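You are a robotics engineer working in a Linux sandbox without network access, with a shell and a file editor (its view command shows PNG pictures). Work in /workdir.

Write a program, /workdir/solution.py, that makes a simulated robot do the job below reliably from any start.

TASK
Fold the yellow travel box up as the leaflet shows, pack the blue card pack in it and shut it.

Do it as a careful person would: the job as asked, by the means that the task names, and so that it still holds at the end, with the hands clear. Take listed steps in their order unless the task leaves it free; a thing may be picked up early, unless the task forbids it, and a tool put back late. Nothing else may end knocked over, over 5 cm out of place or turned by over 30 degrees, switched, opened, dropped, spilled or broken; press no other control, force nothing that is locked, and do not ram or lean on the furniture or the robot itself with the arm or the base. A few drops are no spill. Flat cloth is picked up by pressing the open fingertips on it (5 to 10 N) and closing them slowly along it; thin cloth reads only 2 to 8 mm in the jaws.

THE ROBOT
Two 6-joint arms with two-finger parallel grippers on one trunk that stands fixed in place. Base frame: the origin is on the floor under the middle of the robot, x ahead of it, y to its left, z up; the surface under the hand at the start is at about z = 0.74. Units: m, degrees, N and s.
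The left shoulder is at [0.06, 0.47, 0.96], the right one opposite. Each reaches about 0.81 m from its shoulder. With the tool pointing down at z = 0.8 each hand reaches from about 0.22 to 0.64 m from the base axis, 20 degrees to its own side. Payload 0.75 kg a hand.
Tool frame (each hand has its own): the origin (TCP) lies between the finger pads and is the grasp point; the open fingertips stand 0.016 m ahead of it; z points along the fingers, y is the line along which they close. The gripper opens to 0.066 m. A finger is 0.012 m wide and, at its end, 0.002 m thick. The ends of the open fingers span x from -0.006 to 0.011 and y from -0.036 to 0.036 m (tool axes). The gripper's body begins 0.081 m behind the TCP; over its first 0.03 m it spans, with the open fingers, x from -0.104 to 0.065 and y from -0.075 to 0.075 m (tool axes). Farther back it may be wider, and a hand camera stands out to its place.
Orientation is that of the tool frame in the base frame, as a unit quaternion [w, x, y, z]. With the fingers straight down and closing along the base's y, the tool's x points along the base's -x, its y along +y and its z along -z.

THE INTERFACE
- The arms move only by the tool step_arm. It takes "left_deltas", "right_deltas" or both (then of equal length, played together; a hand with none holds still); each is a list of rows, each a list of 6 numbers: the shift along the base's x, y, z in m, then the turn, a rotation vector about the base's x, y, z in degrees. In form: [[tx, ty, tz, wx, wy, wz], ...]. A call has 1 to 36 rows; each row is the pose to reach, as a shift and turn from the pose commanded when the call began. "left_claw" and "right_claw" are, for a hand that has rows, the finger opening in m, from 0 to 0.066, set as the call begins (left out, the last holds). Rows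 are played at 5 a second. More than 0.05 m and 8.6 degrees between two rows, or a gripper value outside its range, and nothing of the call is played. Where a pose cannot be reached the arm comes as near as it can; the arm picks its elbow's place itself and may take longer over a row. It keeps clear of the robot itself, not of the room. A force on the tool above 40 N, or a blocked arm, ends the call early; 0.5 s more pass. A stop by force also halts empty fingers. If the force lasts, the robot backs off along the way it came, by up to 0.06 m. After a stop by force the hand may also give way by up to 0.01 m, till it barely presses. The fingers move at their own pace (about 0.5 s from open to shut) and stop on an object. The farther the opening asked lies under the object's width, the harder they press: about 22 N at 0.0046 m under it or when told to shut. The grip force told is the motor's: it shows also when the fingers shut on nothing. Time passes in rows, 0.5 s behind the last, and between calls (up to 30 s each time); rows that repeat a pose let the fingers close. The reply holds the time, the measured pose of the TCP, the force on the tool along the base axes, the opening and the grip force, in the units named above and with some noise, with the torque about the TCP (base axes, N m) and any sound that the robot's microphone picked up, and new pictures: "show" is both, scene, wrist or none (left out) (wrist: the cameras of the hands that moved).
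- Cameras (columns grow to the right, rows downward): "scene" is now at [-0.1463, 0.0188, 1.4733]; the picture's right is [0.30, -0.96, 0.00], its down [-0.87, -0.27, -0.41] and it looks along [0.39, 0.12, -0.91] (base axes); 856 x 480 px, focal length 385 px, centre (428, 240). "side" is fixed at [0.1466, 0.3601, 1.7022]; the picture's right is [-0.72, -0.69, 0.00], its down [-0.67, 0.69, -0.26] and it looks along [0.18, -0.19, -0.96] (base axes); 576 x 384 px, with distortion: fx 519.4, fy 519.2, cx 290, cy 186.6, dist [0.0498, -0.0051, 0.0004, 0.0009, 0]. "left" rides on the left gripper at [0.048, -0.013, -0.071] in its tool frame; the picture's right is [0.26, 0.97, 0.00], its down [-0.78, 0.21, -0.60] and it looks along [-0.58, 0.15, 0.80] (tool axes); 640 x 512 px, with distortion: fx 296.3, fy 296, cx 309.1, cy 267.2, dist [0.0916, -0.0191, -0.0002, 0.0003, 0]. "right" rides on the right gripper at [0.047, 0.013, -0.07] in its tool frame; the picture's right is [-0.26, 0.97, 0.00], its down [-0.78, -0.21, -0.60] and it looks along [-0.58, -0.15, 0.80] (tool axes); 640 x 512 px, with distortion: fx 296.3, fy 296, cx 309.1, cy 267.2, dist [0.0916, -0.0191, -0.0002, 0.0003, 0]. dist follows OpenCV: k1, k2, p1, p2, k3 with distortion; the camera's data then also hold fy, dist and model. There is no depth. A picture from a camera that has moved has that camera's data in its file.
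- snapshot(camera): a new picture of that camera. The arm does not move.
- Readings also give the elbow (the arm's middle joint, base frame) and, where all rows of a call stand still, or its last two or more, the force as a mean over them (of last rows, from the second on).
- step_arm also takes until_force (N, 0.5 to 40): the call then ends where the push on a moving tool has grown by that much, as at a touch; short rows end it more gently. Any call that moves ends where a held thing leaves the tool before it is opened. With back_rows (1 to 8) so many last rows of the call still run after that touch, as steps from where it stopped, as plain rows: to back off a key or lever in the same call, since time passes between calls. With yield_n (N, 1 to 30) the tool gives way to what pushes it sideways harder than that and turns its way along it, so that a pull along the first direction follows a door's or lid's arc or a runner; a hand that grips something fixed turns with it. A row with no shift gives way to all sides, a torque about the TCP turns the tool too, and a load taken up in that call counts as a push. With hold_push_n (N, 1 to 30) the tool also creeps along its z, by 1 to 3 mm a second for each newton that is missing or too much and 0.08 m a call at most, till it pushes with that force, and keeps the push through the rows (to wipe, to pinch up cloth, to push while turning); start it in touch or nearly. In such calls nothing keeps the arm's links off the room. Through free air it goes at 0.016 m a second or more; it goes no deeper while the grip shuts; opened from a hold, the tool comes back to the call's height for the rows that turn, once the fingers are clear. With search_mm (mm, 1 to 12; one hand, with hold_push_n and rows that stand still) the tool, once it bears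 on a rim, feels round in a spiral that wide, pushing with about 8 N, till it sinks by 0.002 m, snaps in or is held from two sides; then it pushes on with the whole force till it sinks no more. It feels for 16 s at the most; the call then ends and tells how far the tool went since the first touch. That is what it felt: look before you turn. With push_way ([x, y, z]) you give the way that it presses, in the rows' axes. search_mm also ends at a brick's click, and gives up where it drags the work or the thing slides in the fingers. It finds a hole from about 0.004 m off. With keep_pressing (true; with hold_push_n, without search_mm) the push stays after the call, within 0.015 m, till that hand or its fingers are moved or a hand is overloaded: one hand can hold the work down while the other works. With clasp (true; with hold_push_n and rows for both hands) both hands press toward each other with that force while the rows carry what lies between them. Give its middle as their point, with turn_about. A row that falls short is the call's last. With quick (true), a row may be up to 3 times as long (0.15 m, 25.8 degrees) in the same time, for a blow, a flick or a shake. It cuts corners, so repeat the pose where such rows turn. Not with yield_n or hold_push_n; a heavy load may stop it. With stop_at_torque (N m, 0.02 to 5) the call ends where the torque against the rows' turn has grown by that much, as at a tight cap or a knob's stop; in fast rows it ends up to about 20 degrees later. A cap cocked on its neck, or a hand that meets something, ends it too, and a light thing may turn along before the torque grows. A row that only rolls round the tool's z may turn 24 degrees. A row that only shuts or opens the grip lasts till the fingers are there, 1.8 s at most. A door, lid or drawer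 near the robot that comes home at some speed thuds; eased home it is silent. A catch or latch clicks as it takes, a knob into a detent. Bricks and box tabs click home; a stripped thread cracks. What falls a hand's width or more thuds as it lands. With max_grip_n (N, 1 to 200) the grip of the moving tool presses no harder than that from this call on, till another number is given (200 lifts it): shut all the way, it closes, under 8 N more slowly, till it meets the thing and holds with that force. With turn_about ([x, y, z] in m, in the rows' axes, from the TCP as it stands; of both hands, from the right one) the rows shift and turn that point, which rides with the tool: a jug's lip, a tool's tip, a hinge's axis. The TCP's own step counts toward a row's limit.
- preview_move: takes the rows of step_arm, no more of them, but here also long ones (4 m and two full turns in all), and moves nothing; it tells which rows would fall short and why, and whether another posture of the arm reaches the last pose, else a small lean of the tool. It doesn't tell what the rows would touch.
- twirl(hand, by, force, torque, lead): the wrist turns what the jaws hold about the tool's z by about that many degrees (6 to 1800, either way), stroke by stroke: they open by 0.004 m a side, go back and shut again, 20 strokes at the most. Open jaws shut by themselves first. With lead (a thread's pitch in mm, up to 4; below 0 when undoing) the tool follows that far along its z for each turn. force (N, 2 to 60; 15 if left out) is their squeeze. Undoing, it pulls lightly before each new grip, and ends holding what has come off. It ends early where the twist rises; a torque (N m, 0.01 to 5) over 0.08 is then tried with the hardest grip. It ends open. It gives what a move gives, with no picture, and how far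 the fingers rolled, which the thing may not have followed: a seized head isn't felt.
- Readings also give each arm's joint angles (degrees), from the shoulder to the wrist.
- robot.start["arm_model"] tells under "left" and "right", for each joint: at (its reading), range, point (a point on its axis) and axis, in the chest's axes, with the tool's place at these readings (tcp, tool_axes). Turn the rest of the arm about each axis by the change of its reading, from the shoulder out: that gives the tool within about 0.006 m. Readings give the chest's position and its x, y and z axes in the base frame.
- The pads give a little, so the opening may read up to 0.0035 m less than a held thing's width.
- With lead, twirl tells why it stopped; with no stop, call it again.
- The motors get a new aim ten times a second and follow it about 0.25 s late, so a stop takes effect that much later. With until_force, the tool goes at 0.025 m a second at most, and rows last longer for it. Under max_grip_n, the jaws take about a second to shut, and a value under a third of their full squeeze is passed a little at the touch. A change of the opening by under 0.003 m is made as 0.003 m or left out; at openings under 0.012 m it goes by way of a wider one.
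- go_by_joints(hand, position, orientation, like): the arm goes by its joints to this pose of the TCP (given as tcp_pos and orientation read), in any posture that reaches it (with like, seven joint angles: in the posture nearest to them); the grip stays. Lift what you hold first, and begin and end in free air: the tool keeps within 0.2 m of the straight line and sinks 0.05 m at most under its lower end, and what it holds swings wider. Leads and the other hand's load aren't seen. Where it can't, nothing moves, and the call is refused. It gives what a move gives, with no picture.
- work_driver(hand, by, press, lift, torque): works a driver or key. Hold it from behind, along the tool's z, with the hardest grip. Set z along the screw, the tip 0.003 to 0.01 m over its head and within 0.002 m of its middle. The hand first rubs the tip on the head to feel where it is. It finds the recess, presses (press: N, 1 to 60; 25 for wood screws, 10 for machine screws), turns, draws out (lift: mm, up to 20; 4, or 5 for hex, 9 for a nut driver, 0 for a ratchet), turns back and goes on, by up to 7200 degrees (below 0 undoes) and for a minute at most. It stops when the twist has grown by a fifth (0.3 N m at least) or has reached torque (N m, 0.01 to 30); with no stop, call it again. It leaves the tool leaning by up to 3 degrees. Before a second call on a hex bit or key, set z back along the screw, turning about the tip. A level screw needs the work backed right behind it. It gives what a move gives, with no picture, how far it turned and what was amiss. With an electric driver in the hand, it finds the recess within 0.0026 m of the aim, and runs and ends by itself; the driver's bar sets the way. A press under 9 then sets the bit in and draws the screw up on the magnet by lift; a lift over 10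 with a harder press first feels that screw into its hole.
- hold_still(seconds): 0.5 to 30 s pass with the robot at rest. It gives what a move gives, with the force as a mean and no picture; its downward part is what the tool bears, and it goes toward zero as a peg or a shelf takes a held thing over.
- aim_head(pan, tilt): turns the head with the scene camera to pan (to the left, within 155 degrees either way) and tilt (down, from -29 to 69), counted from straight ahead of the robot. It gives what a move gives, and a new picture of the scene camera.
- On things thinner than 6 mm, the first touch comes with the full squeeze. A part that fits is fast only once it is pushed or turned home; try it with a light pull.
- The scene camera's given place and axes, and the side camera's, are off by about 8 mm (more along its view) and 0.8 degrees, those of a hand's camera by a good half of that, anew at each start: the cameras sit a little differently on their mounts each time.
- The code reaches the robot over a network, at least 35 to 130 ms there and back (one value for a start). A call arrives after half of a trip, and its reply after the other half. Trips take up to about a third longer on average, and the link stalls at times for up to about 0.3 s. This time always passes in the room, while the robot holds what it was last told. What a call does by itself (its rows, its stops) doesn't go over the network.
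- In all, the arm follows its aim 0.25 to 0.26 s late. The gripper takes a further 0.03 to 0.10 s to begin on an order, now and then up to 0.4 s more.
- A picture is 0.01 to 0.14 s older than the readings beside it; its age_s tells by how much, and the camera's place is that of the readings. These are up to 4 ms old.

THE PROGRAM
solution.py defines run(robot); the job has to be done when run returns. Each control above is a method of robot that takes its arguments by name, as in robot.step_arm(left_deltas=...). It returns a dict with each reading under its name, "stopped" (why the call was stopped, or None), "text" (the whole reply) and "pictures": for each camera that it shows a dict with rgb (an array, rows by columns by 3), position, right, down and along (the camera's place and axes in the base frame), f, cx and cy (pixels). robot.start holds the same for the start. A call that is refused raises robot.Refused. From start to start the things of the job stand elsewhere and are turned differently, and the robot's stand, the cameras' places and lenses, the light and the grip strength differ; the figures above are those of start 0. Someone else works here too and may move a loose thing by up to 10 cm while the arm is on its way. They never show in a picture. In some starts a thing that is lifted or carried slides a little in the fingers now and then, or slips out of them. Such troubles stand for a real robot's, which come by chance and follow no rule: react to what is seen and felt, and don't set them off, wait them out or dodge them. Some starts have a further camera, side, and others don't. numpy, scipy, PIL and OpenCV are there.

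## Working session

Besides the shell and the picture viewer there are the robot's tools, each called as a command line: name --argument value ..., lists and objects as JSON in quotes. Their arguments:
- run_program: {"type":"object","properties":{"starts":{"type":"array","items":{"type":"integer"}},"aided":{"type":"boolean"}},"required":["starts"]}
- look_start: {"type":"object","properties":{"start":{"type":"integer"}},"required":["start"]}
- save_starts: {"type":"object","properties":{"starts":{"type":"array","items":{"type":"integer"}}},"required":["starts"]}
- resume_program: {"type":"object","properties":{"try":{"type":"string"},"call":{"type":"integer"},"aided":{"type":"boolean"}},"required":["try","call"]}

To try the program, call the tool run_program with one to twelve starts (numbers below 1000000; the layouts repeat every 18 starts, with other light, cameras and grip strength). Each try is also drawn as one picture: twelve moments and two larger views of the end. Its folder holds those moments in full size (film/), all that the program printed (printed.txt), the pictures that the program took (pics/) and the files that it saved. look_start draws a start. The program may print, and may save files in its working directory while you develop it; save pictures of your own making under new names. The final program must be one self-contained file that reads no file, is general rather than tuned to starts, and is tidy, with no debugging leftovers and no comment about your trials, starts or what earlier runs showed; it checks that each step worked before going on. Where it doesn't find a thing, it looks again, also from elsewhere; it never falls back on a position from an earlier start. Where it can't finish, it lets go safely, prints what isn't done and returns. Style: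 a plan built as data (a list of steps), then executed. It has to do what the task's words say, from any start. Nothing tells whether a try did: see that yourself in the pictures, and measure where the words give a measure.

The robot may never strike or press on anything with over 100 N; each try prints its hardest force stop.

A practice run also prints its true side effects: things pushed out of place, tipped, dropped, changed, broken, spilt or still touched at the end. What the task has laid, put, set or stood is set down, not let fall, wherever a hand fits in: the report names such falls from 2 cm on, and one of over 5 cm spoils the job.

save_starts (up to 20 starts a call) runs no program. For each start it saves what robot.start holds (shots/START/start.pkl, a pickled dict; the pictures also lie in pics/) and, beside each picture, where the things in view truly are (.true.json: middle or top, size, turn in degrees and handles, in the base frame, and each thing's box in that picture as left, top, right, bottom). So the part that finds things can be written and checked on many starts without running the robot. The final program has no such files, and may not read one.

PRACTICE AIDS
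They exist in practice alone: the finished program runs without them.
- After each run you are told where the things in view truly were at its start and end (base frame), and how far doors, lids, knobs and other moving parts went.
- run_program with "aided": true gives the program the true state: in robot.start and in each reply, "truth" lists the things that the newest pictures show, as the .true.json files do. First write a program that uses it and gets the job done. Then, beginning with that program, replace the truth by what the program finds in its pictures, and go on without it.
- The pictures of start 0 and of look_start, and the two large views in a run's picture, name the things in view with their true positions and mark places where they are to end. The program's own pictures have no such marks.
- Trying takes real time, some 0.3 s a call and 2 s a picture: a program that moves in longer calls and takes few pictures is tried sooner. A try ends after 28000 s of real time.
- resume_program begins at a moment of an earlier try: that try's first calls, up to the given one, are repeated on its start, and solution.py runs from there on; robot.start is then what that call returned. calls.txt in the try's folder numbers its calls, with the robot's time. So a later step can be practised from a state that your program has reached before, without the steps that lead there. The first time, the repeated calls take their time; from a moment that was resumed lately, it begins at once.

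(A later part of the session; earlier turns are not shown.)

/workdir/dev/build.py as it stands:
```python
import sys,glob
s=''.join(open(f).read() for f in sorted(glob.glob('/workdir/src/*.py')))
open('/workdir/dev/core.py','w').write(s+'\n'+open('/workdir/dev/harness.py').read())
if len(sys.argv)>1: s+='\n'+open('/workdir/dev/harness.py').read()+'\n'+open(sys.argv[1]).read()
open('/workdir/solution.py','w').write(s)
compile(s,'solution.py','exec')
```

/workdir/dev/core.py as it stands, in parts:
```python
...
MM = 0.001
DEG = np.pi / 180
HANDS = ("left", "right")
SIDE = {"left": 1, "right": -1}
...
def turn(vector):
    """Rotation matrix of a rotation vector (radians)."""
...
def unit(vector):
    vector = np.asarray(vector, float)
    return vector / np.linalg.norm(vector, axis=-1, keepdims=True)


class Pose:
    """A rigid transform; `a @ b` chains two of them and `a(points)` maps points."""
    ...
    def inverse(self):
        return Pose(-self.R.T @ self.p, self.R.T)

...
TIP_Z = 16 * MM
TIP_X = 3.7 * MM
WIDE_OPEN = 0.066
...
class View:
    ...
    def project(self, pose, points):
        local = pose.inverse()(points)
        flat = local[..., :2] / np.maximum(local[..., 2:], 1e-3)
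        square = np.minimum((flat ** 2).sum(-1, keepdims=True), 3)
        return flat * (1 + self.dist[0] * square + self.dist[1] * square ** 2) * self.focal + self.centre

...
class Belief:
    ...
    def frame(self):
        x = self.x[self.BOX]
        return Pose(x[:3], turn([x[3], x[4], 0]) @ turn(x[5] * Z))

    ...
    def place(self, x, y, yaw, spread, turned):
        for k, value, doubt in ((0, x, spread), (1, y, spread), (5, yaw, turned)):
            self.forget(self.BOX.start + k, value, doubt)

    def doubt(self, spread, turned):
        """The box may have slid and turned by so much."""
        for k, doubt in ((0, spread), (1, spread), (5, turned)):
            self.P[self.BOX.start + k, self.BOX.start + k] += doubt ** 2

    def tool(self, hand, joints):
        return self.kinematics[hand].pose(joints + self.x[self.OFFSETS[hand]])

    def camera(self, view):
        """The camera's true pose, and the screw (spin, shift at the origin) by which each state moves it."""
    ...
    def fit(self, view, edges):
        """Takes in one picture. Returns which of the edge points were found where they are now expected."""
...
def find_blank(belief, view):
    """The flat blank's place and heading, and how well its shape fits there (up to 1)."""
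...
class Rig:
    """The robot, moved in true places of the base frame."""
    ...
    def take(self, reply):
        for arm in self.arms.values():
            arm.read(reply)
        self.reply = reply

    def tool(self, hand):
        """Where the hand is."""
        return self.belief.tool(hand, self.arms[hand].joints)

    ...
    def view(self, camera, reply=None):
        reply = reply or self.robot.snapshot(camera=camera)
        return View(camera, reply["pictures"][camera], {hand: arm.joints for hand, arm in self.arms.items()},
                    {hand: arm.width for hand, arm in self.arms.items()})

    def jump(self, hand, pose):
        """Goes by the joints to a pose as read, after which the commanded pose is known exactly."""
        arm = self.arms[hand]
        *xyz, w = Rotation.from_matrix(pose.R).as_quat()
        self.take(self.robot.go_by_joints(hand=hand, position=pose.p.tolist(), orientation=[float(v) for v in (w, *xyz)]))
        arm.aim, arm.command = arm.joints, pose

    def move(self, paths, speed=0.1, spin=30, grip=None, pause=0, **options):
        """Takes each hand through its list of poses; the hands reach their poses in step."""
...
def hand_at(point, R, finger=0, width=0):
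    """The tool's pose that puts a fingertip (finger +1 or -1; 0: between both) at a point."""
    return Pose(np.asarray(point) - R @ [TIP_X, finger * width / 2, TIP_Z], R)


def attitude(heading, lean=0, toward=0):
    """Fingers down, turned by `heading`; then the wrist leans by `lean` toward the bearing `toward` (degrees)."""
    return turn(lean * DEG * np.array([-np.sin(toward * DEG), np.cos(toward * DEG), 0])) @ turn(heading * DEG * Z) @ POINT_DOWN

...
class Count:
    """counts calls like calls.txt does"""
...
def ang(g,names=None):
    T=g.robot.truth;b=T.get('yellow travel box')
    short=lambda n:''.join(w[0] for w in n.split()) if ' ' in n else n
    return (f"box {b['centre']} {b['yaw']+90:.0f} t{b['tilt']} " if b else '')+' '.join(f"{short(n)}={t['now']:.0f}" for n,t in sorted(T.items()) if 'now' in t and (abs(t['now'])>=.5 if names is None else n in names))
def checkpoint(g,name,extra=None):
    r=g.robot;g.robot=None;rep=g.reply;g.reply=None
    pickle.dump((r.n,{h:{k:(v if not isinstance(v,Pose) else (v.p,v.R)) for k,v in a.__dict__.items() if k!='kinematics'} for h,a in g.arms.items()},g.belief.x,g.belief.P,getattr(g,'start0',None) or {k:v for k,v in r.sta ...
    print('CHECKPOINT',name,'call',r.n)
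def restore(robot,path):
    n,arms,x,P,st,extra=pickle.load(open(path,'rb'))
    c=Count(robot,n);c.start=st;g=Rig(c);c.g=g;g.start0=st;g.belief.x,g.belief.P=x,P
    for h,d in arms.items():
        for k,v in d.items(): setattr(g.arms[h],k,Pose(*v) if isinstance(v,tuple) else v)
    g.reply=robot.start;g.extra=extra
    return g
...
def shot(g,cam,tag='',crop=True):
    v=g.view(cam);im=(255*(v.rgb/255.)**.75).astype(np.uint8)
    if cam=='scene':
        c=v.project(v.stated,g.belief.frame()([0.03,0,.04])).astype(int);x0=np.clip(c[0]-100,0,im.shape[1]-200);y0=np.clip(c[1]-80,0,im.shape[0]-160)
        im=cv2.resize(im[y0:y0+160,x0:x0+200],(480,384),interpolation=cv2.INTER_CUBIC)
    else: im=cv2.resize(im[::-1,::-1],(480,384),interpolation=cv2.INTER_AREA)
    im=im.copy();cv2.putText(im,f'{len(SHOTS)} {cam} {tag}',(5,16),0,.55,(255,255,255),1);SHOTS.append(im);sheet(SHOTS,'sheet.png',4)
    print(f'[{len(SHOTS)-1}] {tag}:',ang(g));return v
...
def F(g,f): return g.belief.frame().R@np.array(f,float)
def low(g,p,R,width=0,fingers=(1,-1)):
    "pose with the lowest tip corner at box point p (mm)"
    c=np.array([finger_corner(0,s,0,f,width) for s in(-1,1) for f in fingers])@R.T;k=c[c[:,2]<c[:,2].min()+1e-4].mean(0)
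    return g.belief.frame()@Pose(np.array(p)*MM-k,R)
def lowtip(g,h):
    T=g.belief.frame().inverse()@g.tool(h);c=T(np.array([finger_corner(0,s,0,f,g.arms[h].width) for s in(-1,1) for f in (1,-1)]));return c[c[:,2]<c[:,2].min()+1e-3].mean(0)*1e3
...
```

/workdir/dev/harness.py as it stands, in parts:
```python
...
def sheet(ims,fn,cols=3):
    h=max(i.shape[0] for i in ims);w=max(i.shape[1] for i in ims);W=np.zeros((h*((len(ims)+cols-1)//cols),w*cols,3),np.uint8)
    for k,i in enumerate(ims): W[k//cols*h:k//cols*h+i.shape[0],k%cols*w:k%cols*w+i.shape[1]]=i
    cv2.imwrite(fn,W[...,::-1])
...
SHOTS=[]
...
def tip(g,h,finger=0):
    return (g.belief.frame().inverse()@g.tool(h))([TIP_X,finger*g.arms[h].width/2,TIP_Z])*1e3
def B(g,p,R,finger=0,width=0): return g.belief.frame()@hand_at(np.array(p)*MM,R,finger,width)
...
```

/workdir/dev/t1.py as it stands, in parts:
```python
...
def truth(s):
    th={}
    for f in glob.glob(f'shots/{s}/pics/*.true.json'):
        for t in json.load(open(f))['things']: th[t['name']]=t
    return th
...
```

View /workdir/pics/t.png

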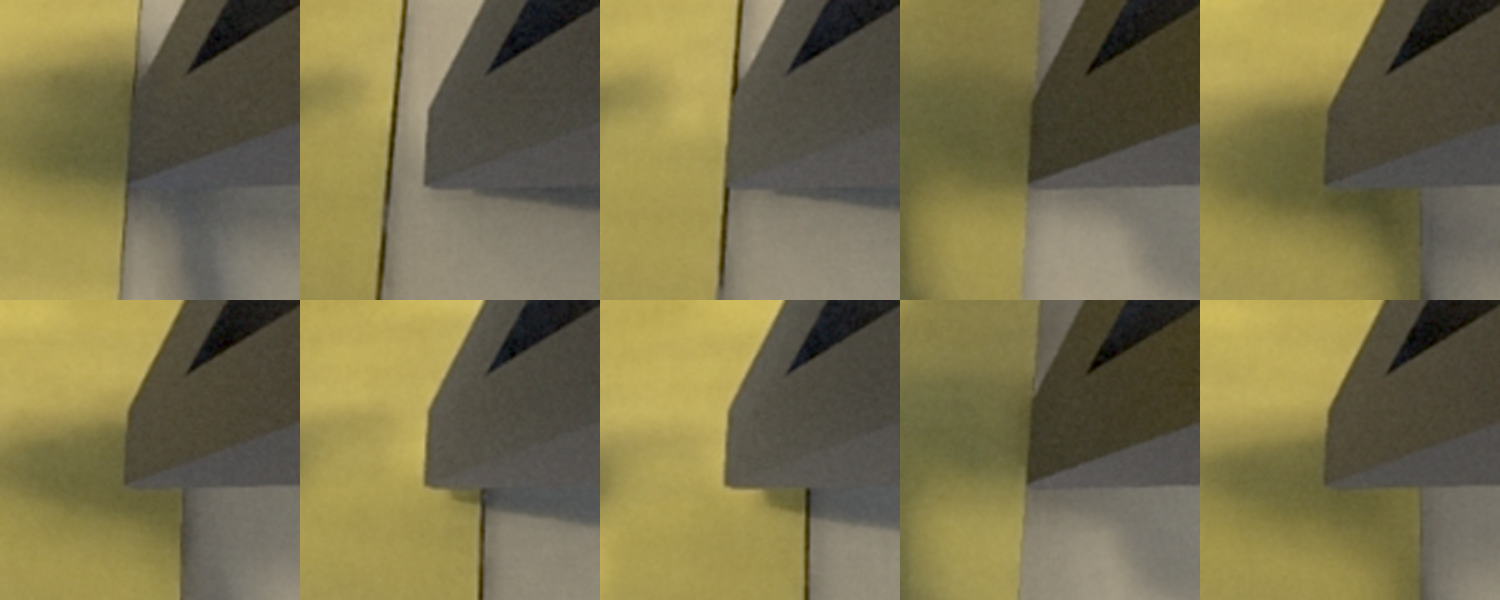

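```bash
cd /workdir && python3 - <<'E'
import sys;sys.path.insert(0,'dev')
from core import *
for n,k,d in pickle.load(open('runs/010_start13/log.pkl','rb')):
    qc,q,Fo,M,aim=d['left'];print(n,(qc-q)/DEG,(aim-q)/DEG,Fo,M)
print(q/DEG)
E
cat > dev/e6.py <<'E'
def run(robot):
    g=restore(robot,'/workdir/runs/007_start13/ck_held.pkl');W=WIDE_OPEN
    g.move({'right':[(g.aim('right'),-12*Z)]})
    g.move({'left':[low(g,(-90,120,70),attitude(-90,20,180),W)]})
    for lean,push,top in((2,3,8),(2,5,8),(6,3,8),(12,4,8),(5,5,40)):
        R=attitude(-90,lean,180);L=lambda p,R=R:low(g,p,R,W)
        g.move({'left':[L((-112,65,15))]});v=g.view('left');g.belief.doubt(2*MM,1*DEG);g.belief.fit(v,g.belief.box_edges)
        g.move({'left':[L((-108,65,5)),(L((-108,65,-1)),F(g,(0,0,-1.5))),(L((-102,65,-1)),F(g,(push,0,-1.5)))]},speed=.02,pause=1);print(lean,push,'edge',lowtip(g,'left'),g.arms['left'].force)
        arc=lambda a,r=46,p=0:(L((-56-r*np.cos(a*DEG),65,r*np.sin(a*DEG)-1)),F(g,np.array((np.cos(a*DEG),0,-np.sin(a*DEG)))*p))
        g.move({'left':[arc(a,46,push*.8) for a in np.linspace(4,top,5)]},speed=.015);print('  up',lowtip(g,'left'),g.arms['left'].force);shot(g,'left',f'up')
        g.move({'left':[arc(top,56)]})
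    shot(g,'left','released')
    R=attitude(-90,30,180);L=lambda p,R=R:low(g,p,R,W)
    g.move({'left':[L((-115,65,20)),arc(8,50),arc(10,36)]});a0=10
    for top in(60,90,100,110):
        g.move({'left':[arc(a,36) for a in np.linspace(a0,top,5)]},speed=.04);print('  push',lowtip(g,'left'),g.arms['left'].force);shot(g,'scene',f'at {top}')
        a0=top-35;g.move({'left':[arc(a0,36)]});shot(g,'scene','released')
    g.robot.hold_still(seconds=20);shot(g,'scene','20s')
E
python3 dev/build.py dev/e6.py
```

```text
14 [-0.16 -1.33  0.16  0.23 -0.34 -0.45] [ 0.2   0.16  0.28  0.26 -0.71 -0.3 ] [ 1.6  0.3 -0.4] [-0.01 -0.02  0.03]
15 [ 0.24 -1.23  0.22 -0.6  -0.37  0.57] [ 0.04  0.01  0.26 -0.45 -0.37  0.42] [ 2.4 -2.  -0.7] [ 0.04  0.06 -0.03]
16 [ 0.67 -0.6  -0.32 -1.1  -0.05  1.63] [ 0.47 -0.39  0.63 -0.93 -0.08  1.48] [-1.6  2.3  1.2] [0.07 0.02 0.01]
18 [-0.77 -0.46 -1.13 -0.5  -0.38  0.3 ] [ 0.27 -0.11  0.32 -0.28  0.03  0.45] [-8.4  5.   5.9] [ 0.1   0.26 -0.02]
20 [-0.13 -1.45 -0.51  0.14  0.14 -0.4 ] [ 0.52  0.06  0.72  0.33  0.29 -0.25] [-0.4 -0.6 -2.5] [-0.04 -0.05  0.01]
22 [ 0.43 -1.6   0.01  0.34  0.24 -0.06] [ 0.23 -0.29 -0.06  0.5  -0.03 -0.21] [ 2.2 -2.3 -1.5] [ 0.03  0.01 -0.04]
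23 [ 0.23 -1.67  0.43 -0.27  0.12 -0.01] [ 0.03 -0.43  0.3  -0.09 -0.3  -0.16] [ 1.9 -2.  -1.7] [ 0.    0.01 -0.05]
25 [-1.22  0.15 -1.5  -0.98  0.41  0.56] [-0.51  0.31 -0.46 -0.9  -0.31  0.71] [-15.3  11.7  20.2] [ 0.47  0.81 -0.05]
27 [-0.35 -1.42 -0.39 -0.06 -0.23 -0.48] [ 0.15 -0.07  0.39 -0.07 -0.77 -0.33] [ 0.1 -1.1 -2.7] [-0.02 -0.04  0.  ]
29 [ 0.34 -1.48  0.27  0.01  0.05  0.13] [ 0.14 -0.24  0.12 -0.11 -0.3  -0.02] [ 2.  -1.  -1.9] [ 0.01 -0.01 -0.08]
30 [ 0.27 -1.53  0.04  0.92 -0.18 -1.17] [ 0.07 -0.29 -0.09  0.8  -0.36 -1.02] [ 0.2 -1.6 -2.5] [-0.02 -0.04  0.02]
32 [-1.15 -0.4  -1.04 -0.57  0.56  0.2 ] [-0.09 -0.15  0.28 -0.25 -0.63  0.35] [-8.5  5.   4.8] [0.08 0.3  0.01]
34 [-0.39 -1.25 -0.12 -0.24 -0.06 -0.2 ] [ 0.26  0.18  0.7  -0.14 -0.96 -0.05] [ 0.3 -1.1 -1.8] [0.01 0.   0.04]
36 [ 0.36 -1.31  0.26  0.24  0.02  0.1 ] [ 0.16 -0.06  0.11  0.12 -0.16 -0.05] [ 1.7 -1.9 -3.5] [ 0.05 -0.05 -0.07]
37 [-0.46 -0.28 -0.94  0.75  0.12 -0.87] [-0.1  -0.    0.03  0.6  -0.16 -0.72] [-2.6  1.4  0.9] [-0.03 -0.02  0.04]
39 [-0.98 -0.54 -1.34 -0.22 -0.93 -0.38] [ 0.06 -0.1   0.18  0.31  0.16 -0.23] [-7.4  4.8  0.8] [-0.01  0.04 -0.02]
41 [-0.53 -2.07 -0.89  0.11 -0.58 -0.46] [ 0.12 -0.48  0.41  0.29  0.07 -0.31] [-4.4  1.5 -3.6] [ 0.    0.01 -0.05]
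43 [ 0.24 -1.36 -0.1   0.44  0.26 -0.31] [ 0.04  0.02 -0.14  0.28 -0.02 -0.46] [ 1.5 -2.9 -2.2] [-0.04 -0.02 -0.03]
44 [ 0.23 -1.58  0.35 -0.87 -0.46  0.74] [ 0.03 -0.27  0.3  -0.71 -0.48  0.59] [ 3.1 -2.5 -1.7] [ 0.08  0.   -0.02]
46 [-0.32 -0.26 -0.81 -0.1  -0.16 -0.03] [1.04 0.21 0.96 0.3  0.53 0.12] [-1.5  2.5  1. ] [-0.05 -0.01  0.02]
48 [ 0.11 -1.46 -0.21  0.08 -0.18 -0.38] [ 0.9   0.14  1.05  0.42  0.22 -0.23] [ 0.1 -0.3 -1.7] [-0.04 -0.02 -0.02]
50 [ 0.21 -1.35  0.05  0.41  0.1  -0.21] [ 0.01 -0.04 -0.02  0.57 -0.16 -0.36] [ 1.6 -1.8 -2.6] [-0.02  0.03 -0.04]
[ 52.19  20.11 129.5  -40.47  19.08 -19.09]
```

resume_program --try "007_start13" --call 13 --aided true

```text
start 13: the program ran to its end; ended at 97 s after 52 calls; force stops 0; side effects: travel box is still touched; picture: runs/011_start13/film.png
truly, at the start (base frame, m): yellow travel box middle [0.368, 0.112, 0.741], turned -109.0 degrees; blue card pack middle [0.396, -0.156, 0.752], turned -81.0 degrees; yellow travel box inside top [0.371, 0.111, 0.742], turned -109.0 degrees; yellow travel box left outer wall middle [0.405, 0.22, 0.741], turned to -0.0 degrees (shut 90.0, open 0.0); yellow travel box left front ear middle [0.331, 0.244, 0.741], turned to -0.0 degrees (shut 90.0, open 0.0); yellow travel box left wall top middle [0.414, 0.245, 0.741], turned to 0.0 degrees (shut 90.0, open 0.0); yellow travel box left inner wall middle [0.422, 0.269, 0.741], turned to 0.0 degrees (shut 90.0, open 0.0); yellow travel box front wall middle [0.293, 0.138, 0.741], turned to 0.0 degrees (shut 90.0, open 0.0); yellow travel box left back ear middle [0.478, 0.193, 0.741], turned to 0.0 degrees (shut 90.0, open 0.0); yellow travel box back wall middle [0.443, 0.086, 0.741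], turned to -0.0 degrees (shut 90.0, open 0.0); yellow travel box left lid wing middle [0.552, 0.154, 0.741], turned to 0.0 degrees (shut 90.0, open 0.0); yellow travel box right front ear middle [0.257, 0.032, 0.741], turned to -0.0 degrees (shut 90.0, open 0.0); yellow travel box right outer wall middle [0.33, 0.004, 0.741], turned to 0.0 degrees (shut 90.0, open 0.0); yellow travel box right inner wall middle [0.313, -0.044, 0.741], turned to 0.0 degrees (shut 90.0, open 0.0); yellow travel box lid middle [0.517, 0.06, 0.741], turned to -0.0 degrees (shut 90.0, open 0.0); yellow travel box right wall top middle [0.321, -0.02, 0.741], turned to 0.0 degrees (shut 90.0, open 0.0)
truly, at the end (base frame, m): yellow travel box middle [0.37, 0.114, 0.741], turned -110.0 degrees; blue card pack middle [0.396, -0.156, 0.752], turned -81.0 degrees; yellow travel box inside top [0.373, 0.112, 0.742], turned -110.0 degrees; yellow travel box right outer wall middle [0.331, 0.006, 0.741], turned to 0.0 degrees (shut 90.0, open 0.0); yellow travel box left front ear middle [0.334, 0.246, 0.741], turned to -0.0 degrees (shut 90.0, open 0.0); yellow travel box front wall middle [0.295, 0.14, 0.741], turned to 0.6 degrees (shut 90.0, open 0.0); yellow travel box back wall middle [0.445, 0.087, 0.741], turned to 0.0 degrees (shut 90.0, open 0.0); yellow travel box left outer wall middle [0.408, 0.221, 0.741], turned to 0.0 degrees (shut 90.0, open 0.0); yellow travel box right wall top middle [0.322, -0.019, 0.741], turned to -0.0 degrees (shut 90.0, open 0.0); yellow travel box left wall top middle [0.417, 0.246, 0.741], turned to -0.0 degrees (shut 90.0, open 0.0); yellow travel box right front ear middle [0.258, 0.034, 0.741], turned to 0.0 degrees (shut 90.0, open 0.0); yellow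 travel box right back ear middle [0.405, -0.019, 0.741], turned to 0.0 degrees (shut 90.0, open 0.0); yellow travel box left inner wall middle [0.425, 0.27, 0.741], turned to -0.0 degrees (shut 90.0, open 0.0); yellow travel box right inner wall middle [0.314, -0.042, 0.741], turned to -0.0 degrees (shut 90.0, open 0.0); yellow travel box left back ear middle [0.481, 0.193, 0.741], turned to 0.0 degrees (shut 90.0, open 0.0); yellow travel box lid middle [0.518, 0.06, 0.741], turned to -0.0 degrees (shut 90.0, open 0.0)
truly, parts that move: yellow travel box left outer wall turns from 90 (shut) to 0 (open) degrees: -0 at the start, -0 to -0 on the way, 0 at the end; yellow travel box left front ear turns from 90 (shut) to 0 (open) degrees: -0 at the start, -0 to -0 on the way, -0 at the end; yellow travel box left wall top turns from 90 (shut) to 0 (open) degrees: 0 at the start, 0 to 0 on the way, -0 at the end; yellow travel box left inner wall turns from 90 (shut) to 0 (open) degrees: 0 at the start, 0 to 0 on the way, -0 at the end; yellow travel box front wall turns from 90 (shut) to 0 (open) degrees: 0 at the start, 0 to 6.2 on the way, 0.6 at the end; yellow travel box left back ear turns from 90 (shut) to 0 (open) degrees: 0 at the start, 0 to 0 on the way, 0 at the end; yellow travel box back wall turns from 90 (shut) to 0 (open) degrees: -0 at the start, -0 to -0 on the way, 0 at the end; yellow travel box left lid wing turns from 90 (shut) to 0 (open) degrees: 0 at the start, 0 to 0 on the way, 0 at the end
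2 3 edge [-101.56   65.83   -0.99] [-7.3  4.1  3.4]
  up [-98.02  65.39   5.81] [-0.7  0.6 -1.9]
[0] up: box [0.369, 0.114, 0.741] -19 t0 front=1
2 5 edge [-101.37   65.44   -1.36] [-8.6  4.3  3.7]
  up [-101.37   65.36    3.03] [-3.9  2.5 -3.8]
[1] up: box [0.369, 0.114, 0.741] -20 t0 front=6
6 3 edge [-101.64   63.91   -1.1 ] [-5.6  3.5  4.7]
  up [-101.3    63.94    3.67] [-3.9  0.4 -3.6]
[2] up: box [0.369, 0.114, 0.741] -20 t0 front=6
12 4 edge [-101.47   64.47   -0.88] [-7.   5.6  4.7]
  up [-101.18   64.72    3.05] [-4.   0.8 -3.7]
[3] up: box [0.37, 0.114, 0.741] -20 t0 front=5
5 5 edge [-101.56   65.39   -1.1 ] [-7.9  5.6  2.4]
  up [-87.53  67.02  28.02] [-0.3  0.5 -1.5]
[4] up: box [0.37, 0.114, 0.741] -20 t0 front=1
[5] released: box [0.37, 0.114, 0.741] -20 t0 front=1
  push [-72.71  65.59  30.47] [-0.4  0.9 -2. ]
[6] at 60: box [0.37, 0.114, 0.741] -20 t0 front=1
[7] released: box [0.37, 0.114, 0.741] -20 t0 front=1
  push [-54.62  66.35  35.03] [-2.9  2.2  1. ]
[8] at 90: box [0.37, 0.114, 0.741] -20 t0 front=1
[9] released: box [0.37, 0.114, 0.741] -20 t0 front=1
  push [-48.42  66.71  33.14] [-3.   1.9  0.4]
[10] at 100: box [0.37, 0.114, 0.741] -20 t0 front=1
[11] released: box [0.37, 0.114, 0.741] -20 t0 front=1
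  push [-41.87  66.03  32.52] [-1.7  2.8  0.3]
[12] at 110: box [0.37, 0.114, 0.741] -20 t0 front=1
[13] released: box [0.37, 0.114, 0.741] -20 t0 front=1
[14] 20s: box [0.37, 0.114, 0.741] -20 t0 front=1
```

```bash
cd /workdir && cat > dev/e6.py <<'E'
def run(robot):
    g=restore(robot,'/workdir/runs/007_start13/ck_held.pkl');W=WIDE_OPEN
    g.move({'right':[(g.aim('right'),-16*Z)]});print(g.arms['right'].force)
    g.move({'left':[low(g,(-90,120,70),attitude(-90,20,180),W)]})
    for lean,push in((7,5),(7,8),(7,11),(12,8)):
        R=attitude(-90,lean,180);L=lambda p,R=R:low(g,p,R,W)
        g.move({'left':[L((-112,40,15))]});v=g.view('left');g.belief.doubt(2*MM,1*DEG);g.belief.fit(v,g.belief.box_edges)
        g.move({'left':[L((-108,40,5)),(L((-108,40,-1)),F(g,(0,0,-2))),(L((-102,40,-1)),F(g,(push,0,-2)))]},speed=.02,pause=1);print(lean,push,'edge',lowtip(g,'left'),g.arms['left'].force)
        arc=lambda a,r=46,p=0:(L((-56-r*np.cos(a*DEG),40,r*np.sin(a*DEG)-1)),F(g,np.array((np.cos(a*DEG),0,-np.sin(a*DEG)))*p))
        for a in(4,8,12,16,20,26,32,40,50):
            g.move({'left':[arc(a,45.5,push)]},speed=.015,show='wrist');t=lowtip(g,'left');w=g.robot.truth['front']['now']
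            print('  ',a,'wall',w,'r %.1f slip %.2f'%(np.hypot(t[0]+56,t[2]+1),45.5*(np.arctan2(t[2]+1,-56-t[0])-w*DEG)),g.arms['left'].force)
            if w<a/4-1: break
        g.move({'left':[arc(a,58)]},show='wrist');print('  released',ang(g))
        if g.robot.truth['front']['now']>8: break
    checkpoint(g,'lift')
E
python3 dev/build.py dev/e6.py
```

```text
(no output)
```

resume_program --try "007_start13" --call 13 --aided true

```text
start 13: the program crashed; ended at 57 s after 22 calls; force stops 1, the hardest at 40 N; side effects: travel box is still touched; picture: runs/012_start13/film.png
truly, at the start (base frame, m): yellow travel box middle [0.368, 0.112, 0.741], turned -109.0 degrees; blue card pack middle [0.396, -0.156, 0.752], turned -81.0 degrees; yellow travel box inside top [0.371, 0.111, 0.742], turned -109.0 degrees; yellow travel box left outer wall middle [0.405, 0.22, 0.741], turned to -0.0 degrees (shut 90.0, open 0.0); yellow travel box left front ear middle [0.331, 0.244, 0.741], turned to -0.0 degrees (shut 90.0, open 0.0); yellow travel box left wall top middle [0.414, 0.245, 0.741], turned to 0.0 degrees (shut 90.0, open 0.0); yellow travel box left inner wall middle [0.422, 0.269, 0.741], turned to 0.0 degrees (shut 90.0, open 0.0); yellow travel box front wall middle [0.293, 0.138, 0.741], turned to 0.0 degrees (shut 90.0, open 0.0); yellow travel box left back ear middle [0.478, 0.193, 0.741], turned to 0.0 degrees (shut 90.0, open 0.0); yellow travel box back wall middle [0.443, 0.086, 0.741], turned to -0.0 degrees (shut 90.0, open 0.0); yellow travel box left lid wing middle [0.552, 0.154, 0.741], turned to 0.0 degrees (shut 90.0, open 0.0); yellow travel box right front ear middle [0.257, 0.032, 0.741],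 turned to -0.0 degrees (shut 90.0, open 0.0); yellow travel box right outer wall middle [0.33, 0.004, 0.741], turned to 0.0 degrees (shut 90.0, open 0.0); yellow travel box right inner wall middle [0.313, -0.044, 0.741], turned to 0.0 degrees (shut 90.0, open 0.0); yellow travel box lid middle [0.517, 0.06, 0.741], turned to -0.0 degrees (shut 90.0, open 0.0); yellow travel box right wall top middle [0.321, -0.02, 0.741], turned to 0.0 degrees (shut 90.0, open 0.0)
truly, at the end (base frame, m): yellow travel box middle [0.374, 0.112, 0.741], turned -111.0 degrees; blue card pack middle [0.396, -0.156, 0.752], turned -81.0 degrees; yellow travel box inside top [0.377, 0.11, 0.742], turned -111.0 degrees; yellow travel box front wall middle [0.3, 0.14, 0.741], turned to -0.0 degrees (shut 90.0, open 0.0); yellow travel box left front ear middle [0.342, 0.245, 0.741], turned to 0.2 degrees (shut 90.0, open 0.0); yellow travel box right outer wall middle [0.332, 0.005, 0.741], turned to 0.7 degrees (shut 90.0, open 0.0); yellow travel box back wall middle [0.448, 0.083, 0.741], turned to 0.0 degrees (shut 90.0, open 0.0); yellow travel box right wall top middle [0.323, -0.019, 0.742], turned to -0.0 degrees (shut 90.0, open 0.0); yellow travel box left outer wall middle [0.415, 0.218, 0.741], turned to 0.3 degrees (shut 90.0, open 0.0); yellow travel box right front ear middle [0.26, 0.035, 0.741], turned to 0.0 degrees (shut 90.0, open 0.0); yellow travel box right back ear middle [0.406, -0.022, 0.741], turned to 0.0 degrees (shut 90.0, open 0.0); yellow travel box left wall top middle [0.424, 0.242, 0.741], turned to -0.0 degrees (shut 90.0, open 0.0); yellow travel box right inner wall middle [0.314, -0.043, 0.742], turned to -0.0 degrees (shut 90.0, open 0.0); yellow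 travel box left inner wall middle [0.433, 0.266, 0.741], turned to -0.0 degrees (shut 90.0, open 0.0); yellow travel box lid middle [0.521, 0.055, 0.741], turned to -0.1 degrees (shut 90.0, open 0.0); yellow travel box left back ear middle [0.487, 0.188, 0.741], turned to 0.1 degrees (shut 90.0, open 0.0)
truly, parts that move: yellow travel box left outer wall turns from 90 (shut) to 0 (open) degrees: -0 at the start, -0 to 0.3 on the way, 0.3 at the end; yellow travel box left front ear turns from 90 (shut) to 0 (open) degrees: -0 at the start, -0 to 0.2 on the way, 0.2 at the end; yellow travel box left wall top turns from 90 (shut) to 0 (open) degrees: 0 at the start, 0 to 0 on the way, -0 at the end; yellow travel box left inner wall turns from 90 (shut) to 0 (open) degrees: 0 at the start, 0 to 0 on the way, -0 at the end; yellow travel box front wall turns from 90 (shut) to 0 (open) degrees: 0 at the start, 0 to 11.2 on the way, -0 at the end; yellow travel box left back ear turns from 90 (shut) to 0 (open) degrees: 0 at the start, 0 to 0.1 on the way, 0.1 at the end; yellow travel box back wall turns from 90 (shut) to 0 (open) degrees: -0 at the start, -0 to -0 on the way, 0 at the end; yellow travel box left lid wing turns from 90 (shut) to 0 (open) degrees: 0 at the start, 0 to 0 on the way, 0 at the end
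[ 3.   6.5 20.1]
7 5 edge [-101.06   40.49   -1.36] [-10.3   5.6   5.7]
   4 wall 0.5 r 44.9 slip -0.52 [-6.2  2.3 -3.3]
   8 wall 3.9 r 45.1 slip -0.53 [-6.5  2.1 -2.9]
   12 wall 7.6 r 45.4 slip -0.07 [-3.9  2.6 -3.8]
   16 wall 0.0 r 41.7 slip 11.67 [-0.6 -0.8 -2.2]
  released box [0.369, 0.114, 0.741] -20 t0 
7 8 edge [-101.15   39.29   -1.35] [-11.9   8.2   6.7]
   4 wall 1.2 r 44.7 slip -0.53 [-8.9  3.9 -3.1]
   8 wall 5.6 r 44.5 slip -0.29 [-7.1  3.6 -3.4]
   12 wall 7.6 r 44.4 slip -0.11 [-7.9  3.4 -3.9]
   16 wall 11.2 r 44.4 slip 0.08 [-6.9  2.5 -3.4]
   20 wall 0.0 r 40.1 slip 17.17 [ 0.  -0.4 -1.7]
  released box [0.37, 0.113, 0.741] -20 t0 
  KEY 35 stops so far 1, the hardest at 40 N
  KEY 35 stopped in row 10 (right hand) the force on the tool passed its limit at 40 N (the readings are from after the stop); the commanded pose is now the measured one
Traceback (most recent call last):
  File "solution.py", line 777, in run
    g.move({'left':[L((-108,40,5)),(L((-108,40,-1)),F(g,(0,0,-2))),(L((-102,40,-1)),F(g,(push,0,-2)))]},speed=.02,pause=1);print(lean,push,'edge',lowtip(g,'left'),g.arms['left'].force)
    ~~~~~~^^^^^^^^^^^^^^^^^^^^^^^^^^^^^^^^^^^^^^^^^^^^^^^^^^^^^^^^^^^^^^^^^^^^^^^^^^^^^^^^^^^^^^^^^^^^^^^^^^^^^^^^^^^^^^^^
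  File "solution.py", line 653, in move
    self.play(commands, {hand + "_claw": float(width) for hand, width in (grip or {}).items()} | options)
    ~~~~~~~~~^^^^^^^^^^^^^^^^^^^^^^^^^^^^^^^^^^^^^^^^^^^^^^^^^^^^^^^^^^^^^^^^^^^^^^^^^^^^^^^^^^^^^^^^^^^^
  File "solution.py", line 666, in play
    raise Failed("a move was stopped: " + str(self.reply["stopped"]))
<run_path>.Failed: a move was stopped: stopped in row 10 (right hand): the force on the tool passed its limit at 40 N (the readings are from after the stop); the commanded pose is now the measured one
```

```bash
cd /workdir && cat > dev/e6.py <<'E'
def run(robot):
    g=restore(robot,'/workdir/runs/007_start13/ck_held.pkl');W=WIDE_OPEN
    g.move({'right':[(g.aim('right'),-10*Z)]});print(g.arms['right'].force)
    g.move({'left':[low(g,(-90,120,70),attitude(-90,20,180),W)]})
    for lean,push,speed in((7,5,.08),(7,7,.04),(7,7,.08),(3,7,.08),(7,7,.15)):
        R=attitude(-90,lean,180);L=lambda p,R=R:low(g,p,R,W)
        g.move({'left':[L((-112,40,15))]});v=g.view('left');g.belief.doubt(2*MM,1*DEG);g.belief.fit(v,g.belief.box_edges)
        arc=lambda a,r=46,p=0,f=0:(L((-56-r*np.cos(a*DEG),40,r*np.sin(a*DEG)-1)),F(g,np.array((np.cos(a*DEG),0,-np.sin(a*DEG)))*p+f*np.array((np.sin(a*DEG),0,np.cos(a*DEG)))))
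        g.move({'left':[L((-108,40,5)),(L((-108,40,-1)),F(g,(0,0,-2))),(L((-102,40,-1)),F(g,(push,0,-2)))]},speed=.02);print(lean,push,speed,'edge',lowtip(g,'left'),g.arms['left'].force)
        g.move({'left':[arc(a,45.5,push,1) for a in(10,20,30,40)]},speed=speed,show='wrist');t=lowtip(g,'left');w=g.robot.truth['front']['now']
        print('  wall',w,'r %.1f slip %.2f'%(np.hypot(t[0]+56,t[2]+1),45.5*(np.arctan2(t[2]+1,-56-t[0])-w*DEG)),g.arms['left'].force)
        g.move({'left':[arc(40,58)]},show='wrist');print('  released',ang(g))
        if g.robot.truth['front']['now']>8: break
    else: return
    checkpoint(g,'lift')
    R=attitude(-90,30,180);L=lambda p,R=R:low(g,p,R,W)
    g.move({'left':[L((-115,40,20)),arc(5,52),arc(6,38)]});a0=6
    for top in(60,90,100,110):
        g.move({'left':[arc(a,38,0,3) for a in np.linspace(a0,top,5)]},speed=.04);print('  push',lowtip(g,'left'),g.arms['left'].force);shot(g,'scene',f'at {top}')
        a0=top-35;g.move({'left':[arc(a0,38)]});shot(g,'scene','released')
    g.robot.hold_still(seconds=20);shot(g,'scene','20s')
E
python3 dev/build.py dev/e6.py
```

```text
(no output)
```

resume_program --try "007_start13" --call 13 --aided true

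```text
start 13: the program ran to its end; ended at 63 s after 27 calls; force stops 0; side effects: travel box is still touched; picture: runs/013_start13/film.png
truly, at the start (base frame, m): yellow travel box middle [0.368, 0.112, 0.741], turned -109.0 degrees; blue card pack middle [0.396, -0.156, 0.752], turned -81.0 degrees; yellow travel box inside top [0.371, 0.111, 0.742], turned -109.0 degrees; yellow travel box left outer wall middle [0.405, 0.22, 0.741], turned to -0.0 degrees (shut 90.0, open 0.0); yellow travel box left front ear middle [0.331, 0.244, 0.741], turned to -0.0 degrees (shut 90.0, open 0.0); yellow travel box left wall top middle [0.414, 0.245, 0.741], turned to 0.0 degrees (shut 90.0, open 0.0); yellow travel box left inner wall middle [0.422, 0.269, 0.741], turned to 0.0 degrees (shut 90.0, open 0.0); yellow travel box front wall middle [0.293, 0.138, 0.741], turned to 0.0 degrees (shut 90.0, open 0.0); yellow travel box left back ear middle [0.478, 0.193, 0.741], turned to 0.0 degrees (shut 90.0, open 0.0); yellow travel box back wall middle [0.443, 0.086, 0.741], turned to -0.0 degrees (shut 90.0, open 0.0); yellow travel box left lid wing middle [0.552, 0.154, 0.741], turned to 0.0 degrees (shut 90.0, open 0.0); yellow travel box right front ear middle [0.257, 0.032, 0.741], turned to -0.0 degrees (shut 90.0, open 0.0); yellow travel box right outer wall middle [0.33, 0.004, 0.741], turned to 0.0 degrees (shut 90.0, open 0.0); yellow travel box right inner wall middle [0.313, -0.044, 0.741], turned to 0.0 degrees (shut 90.0, open 0.0); yellow travel box lid middle [0.517, 0.06, 0.741], turned to -0.0 degrees (shut 90.0, open 0.0); yellow travel box right wall top middle [0.321, -0.02, 0.741], turned to 0.0 degrees (shut 90.0, open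 0.0)
truly, at the end (base frame, m): yellow travel box middle [0.373, 0.112, 0.741], turned -111.0 degrees; blue card pack middle [0.396, -0.156, 0.752], turned -81.0 degrees; yellow travel box inside top [0.376, 0.11, 0.742], turned -111.0 degrees; yellow travel box front wall middle [0.298, 0.14, 0.741], turned to 0.0 degrees (shut 90.0, open 0.0); yellow travel box right outer wall middle [0.332, 0.005, 0.741], turned to 0.3 degrees (shut 90.0, open 0.0); yellow travel box back wall middle [0.447, 0.084, 0.741], turned to 0.1 degrees (shut 90.0, open 0.0); yellow travel box left front ear middle [0.339, 0.245, 0.741], turned to 0.0 degrees (shut 90.0, open 0.0); yellow travel box right wall top middle [0.323, -0.019, 0.741], turned to -0.0 degrees (shut 90.0, open 0.0); yellow travel box right front ear middle [0.26, 0.034, 0.741], turned to 0.0 degrees (shut 90.0, open 0.0); yellow travel box right back ear middle [0.406, -0.021, 0.741], turned to 0.0 degrees (shut 90.0, open 0.0); yellow travel box left outer wall middle [0.413, 0.219, 0.741], turned to 0.4 degrees (shut 90.0, open 0.0); yellow travel box right inner wall middle [0.314, -0.043, 0.741], turned to -0.0 degrees (shut 90.0, open 0.0); yellow travel box left wall top middle [0.422, 0.243, 0.741], turned to -0.0 degrees (shut 90.0, open 0.0); yellow travel box left inner wall middle [0.431, 0.267, 0.741], turned to -0.0 degrees (shut 90.0, open 0.0); yellow travel box lid middle [0.52, 0.056, 0.741], turned to -0.1 degrees (shut 90.0, open 0.0); yellow travel box left back ear middle [0.485, 0.19, 0.741], turned to 0.0 degrees (shut 90.0, open 0.0)
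truly, parts that move: yellow travel box left outer wall turns from 90 (shut) to 0 (open) degrees: -0 at the start, -0 to 0.4 on the way, 0.4 at the end; yellow travel box left front ear turns from 90 (shut) to 0 (open) degrees: -0 at the start, -0 to -0 on the way, 0 at the end; yellow travel box left wall top turns from 90 (shut) to 0 (open) degrees: 0 at the start, 0 to 0 on the way, -0 at the end; yellow travel box left inner wall turns from 90 (shut) to 0 (open) degrees: 0 at the start, 0 to 0 on the way, -0 at the end; yellow travel box front wall turns from 90 (shut) to 0 (open) degrees: 0 at the start, 0 to 1 on the way, 0 at the end; yellow travel box left back ear turns from 90 (shut) to 0 (open) degrees: 0 at the start, 0 to 0 on the way, 0 at the end; yellow travel box back wall turns from 90 (shut) to 0 (open) degrees: -0 at the start, -0 to 0.1 on the way, 0.1 at the end; yellow travel box left lid wing turns from 90 (shut) to 0 (open) degrees: 0 at the start, 0 to 0 on the way, 0 at the end
[ 1.1  2.9 15.3]
7 5 0.08 edge [-101.38   40.6    -1.46] [-9.8  5.   4.5]
  wall 0.0 r 40.5 slip 36.73 [-0.3  0.6 -2.4]
  released box [0.369, 0.114, 0.741] -20 t0 
7 7 0.04 edge [-100.81   40.18   -1.23] [-10.9   6.6   5.5]
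  wall 0.0 r 39.4 slip 37.04 [-1.4 -0.1 -2.2]
  released box [0.37, 0.113, 0.741] -20 t0 
7 7 0.08 edge [-100.98   38.74   -1.21] [-9.5  5.2  4.2]
  wall 0.0 r 40.2 slip 38.95 [-1.4  0.  -2.9]
  released box [0.371, 0.113, 0.741] -20 t0 
3 7 0.08 edge [-99.53  41.11  -0.61] [-9.4  8.7  4.3]
  wall 1.0 r 38.2 slip 36.80 [-0.9  0.7 -2.2]
  released box [0.372, 0.112, 0.741] -21 t0 front=1
7 7 0.15 edge [-101.06   40.76   -1.31] [-9.4  5.4  3.2]
  wall 0.0 r 39.3 slip 38.96 [-0.8  1.2 -0.5]
  released box [0.373, 0.112, 0.741] -21 t0
```

```bash
cd /workdir
cat > dev/e7.py <<'E'
def views(g,h,fingers=True):
    b=g.belief;s=SIDE[h];yaw=np.degrees(b.x[b.BOX][5]);c=b.frame().p
    for k,(p,R) in enumerate([((10,40*s,130),attitude(-20*s,10,120*s)),((10,90*s,70),attitude(-90*s,30,100*s)),((50,100*s,60),attitude(0,35,90*s))]):
        g.move({h:[hand_at(c+np.array(p)*MM,R)]},speed=.2,spin=40,show='wrist');v=g.view(h,g.reply)
        if k==0 and fingers: b.fit(v,b.finger_edges)
        n=b.fit(v,b.box_edges)
def head(g,spread=.01,turned=3):
    b=g.belief;v=g.view('scene');b.doubt(spread,turned*DEG);n=b.fit(v,b.box_edges);print('head',len(n),b.frame().p*1e3,b.x[b.BOX][5]/DEG,ang(g))
def run(robot):
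    g=Rig(Count(robot));g.robot.g=g;b=g.belief
    for h in HANDS: g.jump(h,Pose([.33,.3*SIDE[h],1.0],attitude(-30*SIDE[h])))
    g.take(g.robot.aim_head(pan=5,tilt=55));v=g.view('scene',g.reply)
    sc,x,y,yaw=find_blank(b,v);b.place(x,y,yaw,20*MM,2*DEG);b.fit(v,b.box_edges)
    views(g,'left')
    for k in range(3):
        f=b.frame();goal=Pose([.32,.05,f.p[2]],turn(60*DEG*Z));d=60-b.x[b.BOX][5]/DEG
        if abs(d)<4 and np.linalg.norm(goal.p-f.p)<.008: break
        T=hand_at(f([.01,0,0]),attitude(-55-d/2));rel=f.inverse()@T;up=lambda T,h:Pose(T.p+h*Z,T.R)
        g.move({'left':[up(T,.04),up(T,.006)]},speed=.15);g.move({'left':[(T,-5*Z)]},speed=.03)
        way=unit(goal.p-f.p)*2-5*Z
        g.move({'left':[(T,way),(goal@rel,way),(goal@rel,-5*Z)]},speed=.05,spin=15);print('dragged',(g.tool('left').p-g.aim('left').p)*1e3,g.arms['left'].force)
        end=g.tool('left');g.move({'left':[up(end,.01),up(end,.05),hand_at([.33,.25,.9],attitude(-55))]},speed=.15)
        v=g.view('scene');sc,x,y,yaw=find_blank(b,v);b.place(x,y,yaw,10*MM,2*DEG);b.fit(v,b.box_edges);print(sc,b.frame().p*1e3,b.x[b.BOX][5]/DEG,ang(g))
    views(g,'right');print(b.frame().p*1e3,b.x[b.BOX][5]/DEG,ang(g))
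    checkpoint(g,'spot')
E
python3 dev/build.py dev/e7.py
```

```text
(no output)
```

run_program --starts '[10]' --aided true

```text
start 10: the program ran to its end; ended at 54 s after 24 calls; force stops 0; side effects: none; picture: runs/014_start10/film.png
truly, at the start (base frame, m): yellow travel box middle [0.398, 0.168, 0.741], turned -76.0 degrees; blue card pack middle [0.419, -0.208, 0.752], turned -86.0 degrees; yellow travel box inside top [0.402, 0.169, 0.742], turned -76.0 degrees; yellow travel box left outer wall middle [0.37, 0.279, 0.741], turned to -0.0 degrees (shut 90.0, open 0.0); yellow travel box left front ear middle [0.295, 0.258, 0.741], turned to -0.0 degrees (shut 90.0, open 0.0); yellow travel box left wall top middle [0.364, 0.304, 0.741], turned to 0.0 degrees (shut 90.0, open 0.0); yellow travel box left inner wall middle [0.357, 0.329, 0.741], turned to 0.0 degrees (shut 90.0, open 0.0); yellow travel box front wall middle [0.322, 0.149, 0.741], turned to 0.0 degrees (shut 90.0, open 0.0); yellow travel box left back ear middle [0.446, 0.297, 0.741], turned to 0.0 degrees (shut 90.0, open 0.0); yellow travel box back wall middle [0.475, 0.188, 0.741], turned to -0.0 degrees (shut 90.0, open 0.0); yellow travel box right front ear middle [0.351, 0.04, 0.741], turned to -0.0 degrees (shut 90.0, open 0.0); yellow travel box left lid wing middle [0.529, 0.305, 0.741], turned to 0.0 degrees (shut 90.0, open 0.0); yellow travel box right inner wall middle [0.439, 0.008, 0.741], turned to 0.0 degrees (shut 90.0, open 0.0); yellow travel box right wall top middle [0.433, 0.033, 0.741], turned to 0.0 degrees (shut 90.0, open 0.0); yellow travel box right outer wall middle [0.427, 0.058, 0.741], turned to 0.0 degrees (shut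 90.0, open 0.0); yellow travel box lid middle [0.551, 0.208, 0.741], turned to -0.0 degrees (shut 90.0, open 0.0)
truly, at the end (base frame, m): yellow travel box middle [0.347, 0.042, 0.741], turned -59.0 degrees; blue card pack middle [0.419, -0.208, 0.752], turned -86.0 degrees; yellow travel box inside top [0.35, 0.045, 0.742], turned -59.0 degrees; yellow travel box right outer wall middle [0.406, -0.056, 0.741], turned to 0.0 degrees (shut 90.0, open 0.0); yellow travel box right wall top middle [0.419, -0.078, 0.741], turned to -0.0 degrees (shut 90.0, open 0.0); yellow travel box right inner wall middle [0.432, -0.099, 0.741], turned to -0.0 degrees (shut 90.0, open 0.0); yellow travel box right front ear middle [0.338, -0.094, 0.741], turned to 0.0 degrees (shut 90.0, open 0.0); yellow travel box right back ear middle [0.472, -0.014, 0.741], turned to 0.0 degrees (shut 90.0, open 0.0); yellow travel box front wall middle [0.279, 0.002, 0.741], turned to 0.2 degrees (shut 90.0, open 0.0); yellow travel box back wall middle [0.415, 0.084, 0.741], turned to -0.0 degrees (shut 90.0, open 0.0); yellow travel box left back ear middle [0.356, 0.179, 0.741], turned to 0.0 degrees (shut 90.0, open 0.0); yellow travel box right lid wing middle [0.536, 0.04, 0.741], turned to 0.0 degrees (shut 90.0, open 0.0); yellow travel box left lid wing middle [0.433, 0.211, 0.741], turned to 0.1 degrees (shut 90.0, open 0.0); yellow travel box left inner wall middle [0.262, 0.184, 0.741], turned to 0.0 degrees (shut 90.0, open 0.0); yellow travel box left wall top middle [0.275, 0.163, 0.741], turned to 0.0 degrees (shut 90.0, open 0.0); yellow travel box left outer wall middle [0.288, 0.141, 0.741], turned to 0.0 degrees (shut 90.0, open 0.0)
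truly, parts that move: yellow travel box left outer wall turns from 90 (shut) to 0 (open) degrees: -0 at the start, -0 to 0.1 on the way, 0 at the end; yellow travel box left front ear turns from 90 (shut) to 0 (open) degrees: -0 at the start, -0 to -0 on the way, 0 at the end; yellow travel box left wall top turns from 90 (shut) to 0 (open) degrees: 0 at the start, 0 to 0 on the way, 0 at the end; yellow travel box left inner wall turns from 90 (shut) to 0 (open) degrees: 0 at the start, 0 to 0 on the way, 0 at the end; yellow travel box front wall turns from 90 (shut) to 0 (open) degrees: 0 at the start, 0 to 0.2 on the way, 0.2 at the end; yellow travel box left back ear turns from 90 (shut) to 0 (open) degrees: 0 at the start, 0 to 0 on the way, 0 at the end; yellow travel box back wall turns from 90 (shut) to 0 (open) degrees: -0 at the start, -0 to -0 on the way, -0 at the end; yellow travel box right front ear turns from 90 (shut) to 0 (open) degrees: -0 at the start, -0 to -0 on the way, 0 at the end
dragged [3.82 3.2  2.64] [-2.8  5.7 10.1]
0.91242915 [345.82  75.94 740.71] 26.23820699214875 box [0.359, 0.072, 0.741] 26 t0 
dragged [5.45 3.68 2.44] [-0.9  4.8  8.7]
0.9006226 [337.23  54.59 740.71] 30.545784597914373 box [0.35, 0.051, 0.741] 30 t0 
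dragged [1.78 2.42 2.66] [ 0.3 -0.4  6.4]
0.8881611 [334.1   46.31 740.7 ] 31.44037474404372 box [0.347, 0.042, 0.741] 31 t0 
[342.61  49.75 740.65] 32.77112864426888 box [0.347, 0.042, 0.741] 31 t0 
CHECKPOINT spot call 24
```

```bash
cd /workdir && cat >> dev/harness.py <<'E'
def zoom(g,h,finger,tag=''):
    v=g.view(h,g.reply if g.reply.get('pictures',{}).get(h) else None);b=g.belief
    c=v.project(b.camera(v)[0],g.tool(h)([TIP_X,finger*g.arms[h].width/2,TIP_Z])).astype(int);a=(255*(v.rgb/255.)**.6).astype(np.uint8)
    im=cv2.resize(cv2.getRectSubPix(a,(125,100),(float(c[0]),float(c[1])))[::-1,::-1],(300,240),interpolation=cv2.INTER_CUBIC).copy()
    cv2.putText(im,tag,(5,16),0,.55,(255,255,255),1);SHOTS.append(im);sheet(SHOTS,'sheet.png',5)
E
cat > dev/e8.py <<'E'
def run(robot):
    g=restore(robot,'/workdir/runs/014_start10/ck_spot.pkl');W=WIDE_OPEN;b=g.belief
    g.move({'right':[hand_at([.33,-.2,.86],attitude(30,20,-90))]},speed=.2)
    Rh=attitude(-90,25,90);g.move({'left':[B(g,(0,60,70),Rh)]},speed=.2,show='wrist');v=g.view('left',g.reply);b.fit(v,b.box_edges)
    g.move({'left':[B(g,(0,40,8),Rh),(B(g,(0,40,2),Rh),-14*Z)]},speed=.04);print(tip(g,'left'),g.arms['left'].force)
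    checkpoint(g,'held')
    for name,at,out,hd,lean,push in(('front',(-102,-55),180,90,50,3),('front',(-102,-55),180,90,50,5),('right front ear',(-75,-138),-90,0,52,2),('right front ear',(-75,-138),-90,0,60,2),('right front ear',(-75,-138),-90,0,7,3)):
        R=attitude(hd,lean,out);L=lambda p:low(g,p,R,W);o=np.array([np.cos(out*DEG),np.sin(out*DEG),0]);e=np.array([*at,-1.]);hinge=e-o*(46 if name=='front' else 49.5);r0=np.linalg.norm(e-hinge)
        fin=1 if R[2,1]<0 else -1
        g.move({'right':[L(e+o*10+Z*40),L(e+o*10+Z*15)]},show='wrist');v=g.view('right',g.reply);b.doubt(2*MM,1*DEG);b.fit(v,b.box_edges)
        arc=lambda a,r,p=0:(L(hinge+r*(o*np.cos(a*DEG)+Z*np.sin(a*DEG))),F(g,-p*(o*np.cos(a*DEG)+Z*np.sin(a*DEG))))
        g.move({'right':[L(e+o*5+Z*6),(L(e+o*5),F(g,(0,0,-1))),(L(e),F(g,-o*(push+1)-Z))]},speed=.02,show='wrist');print(name,lean,push,'edge',lowtip(g,'right'),g.arms['right'].force);zoom(g,'right',fin,f'{lean} edge')
        if lowtip(g,'right')[2]>5: print(g.reply['text'][:600])
        for a in(6,12,20,35):
            g.move({'right':[arc(a,r0,push)]},speed=.015,show='wrist');t=lowtip(g,'right')-hinge;w=g.robot.truth[name]['now'];zoom(g,'right',fin,f'{a} {w}')
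            print('  ',a,'wall',w,'r %.1f slip %.2f'%(np.hypot(t@o,t[2]),r0*(np.arctan2(t[2],t@o)-w*DEG)),g.arms['right'].force)
        g.move({'right':[arc(a,r0+14)]},show='wrist');print('  released',ang(g))
        if g.robot.truth[name]['now']>8 and name!='front': break
    checkpoint(g,'ear')
E
python3 dev/build.py dev/e8.py
```

```text
(no output)
```

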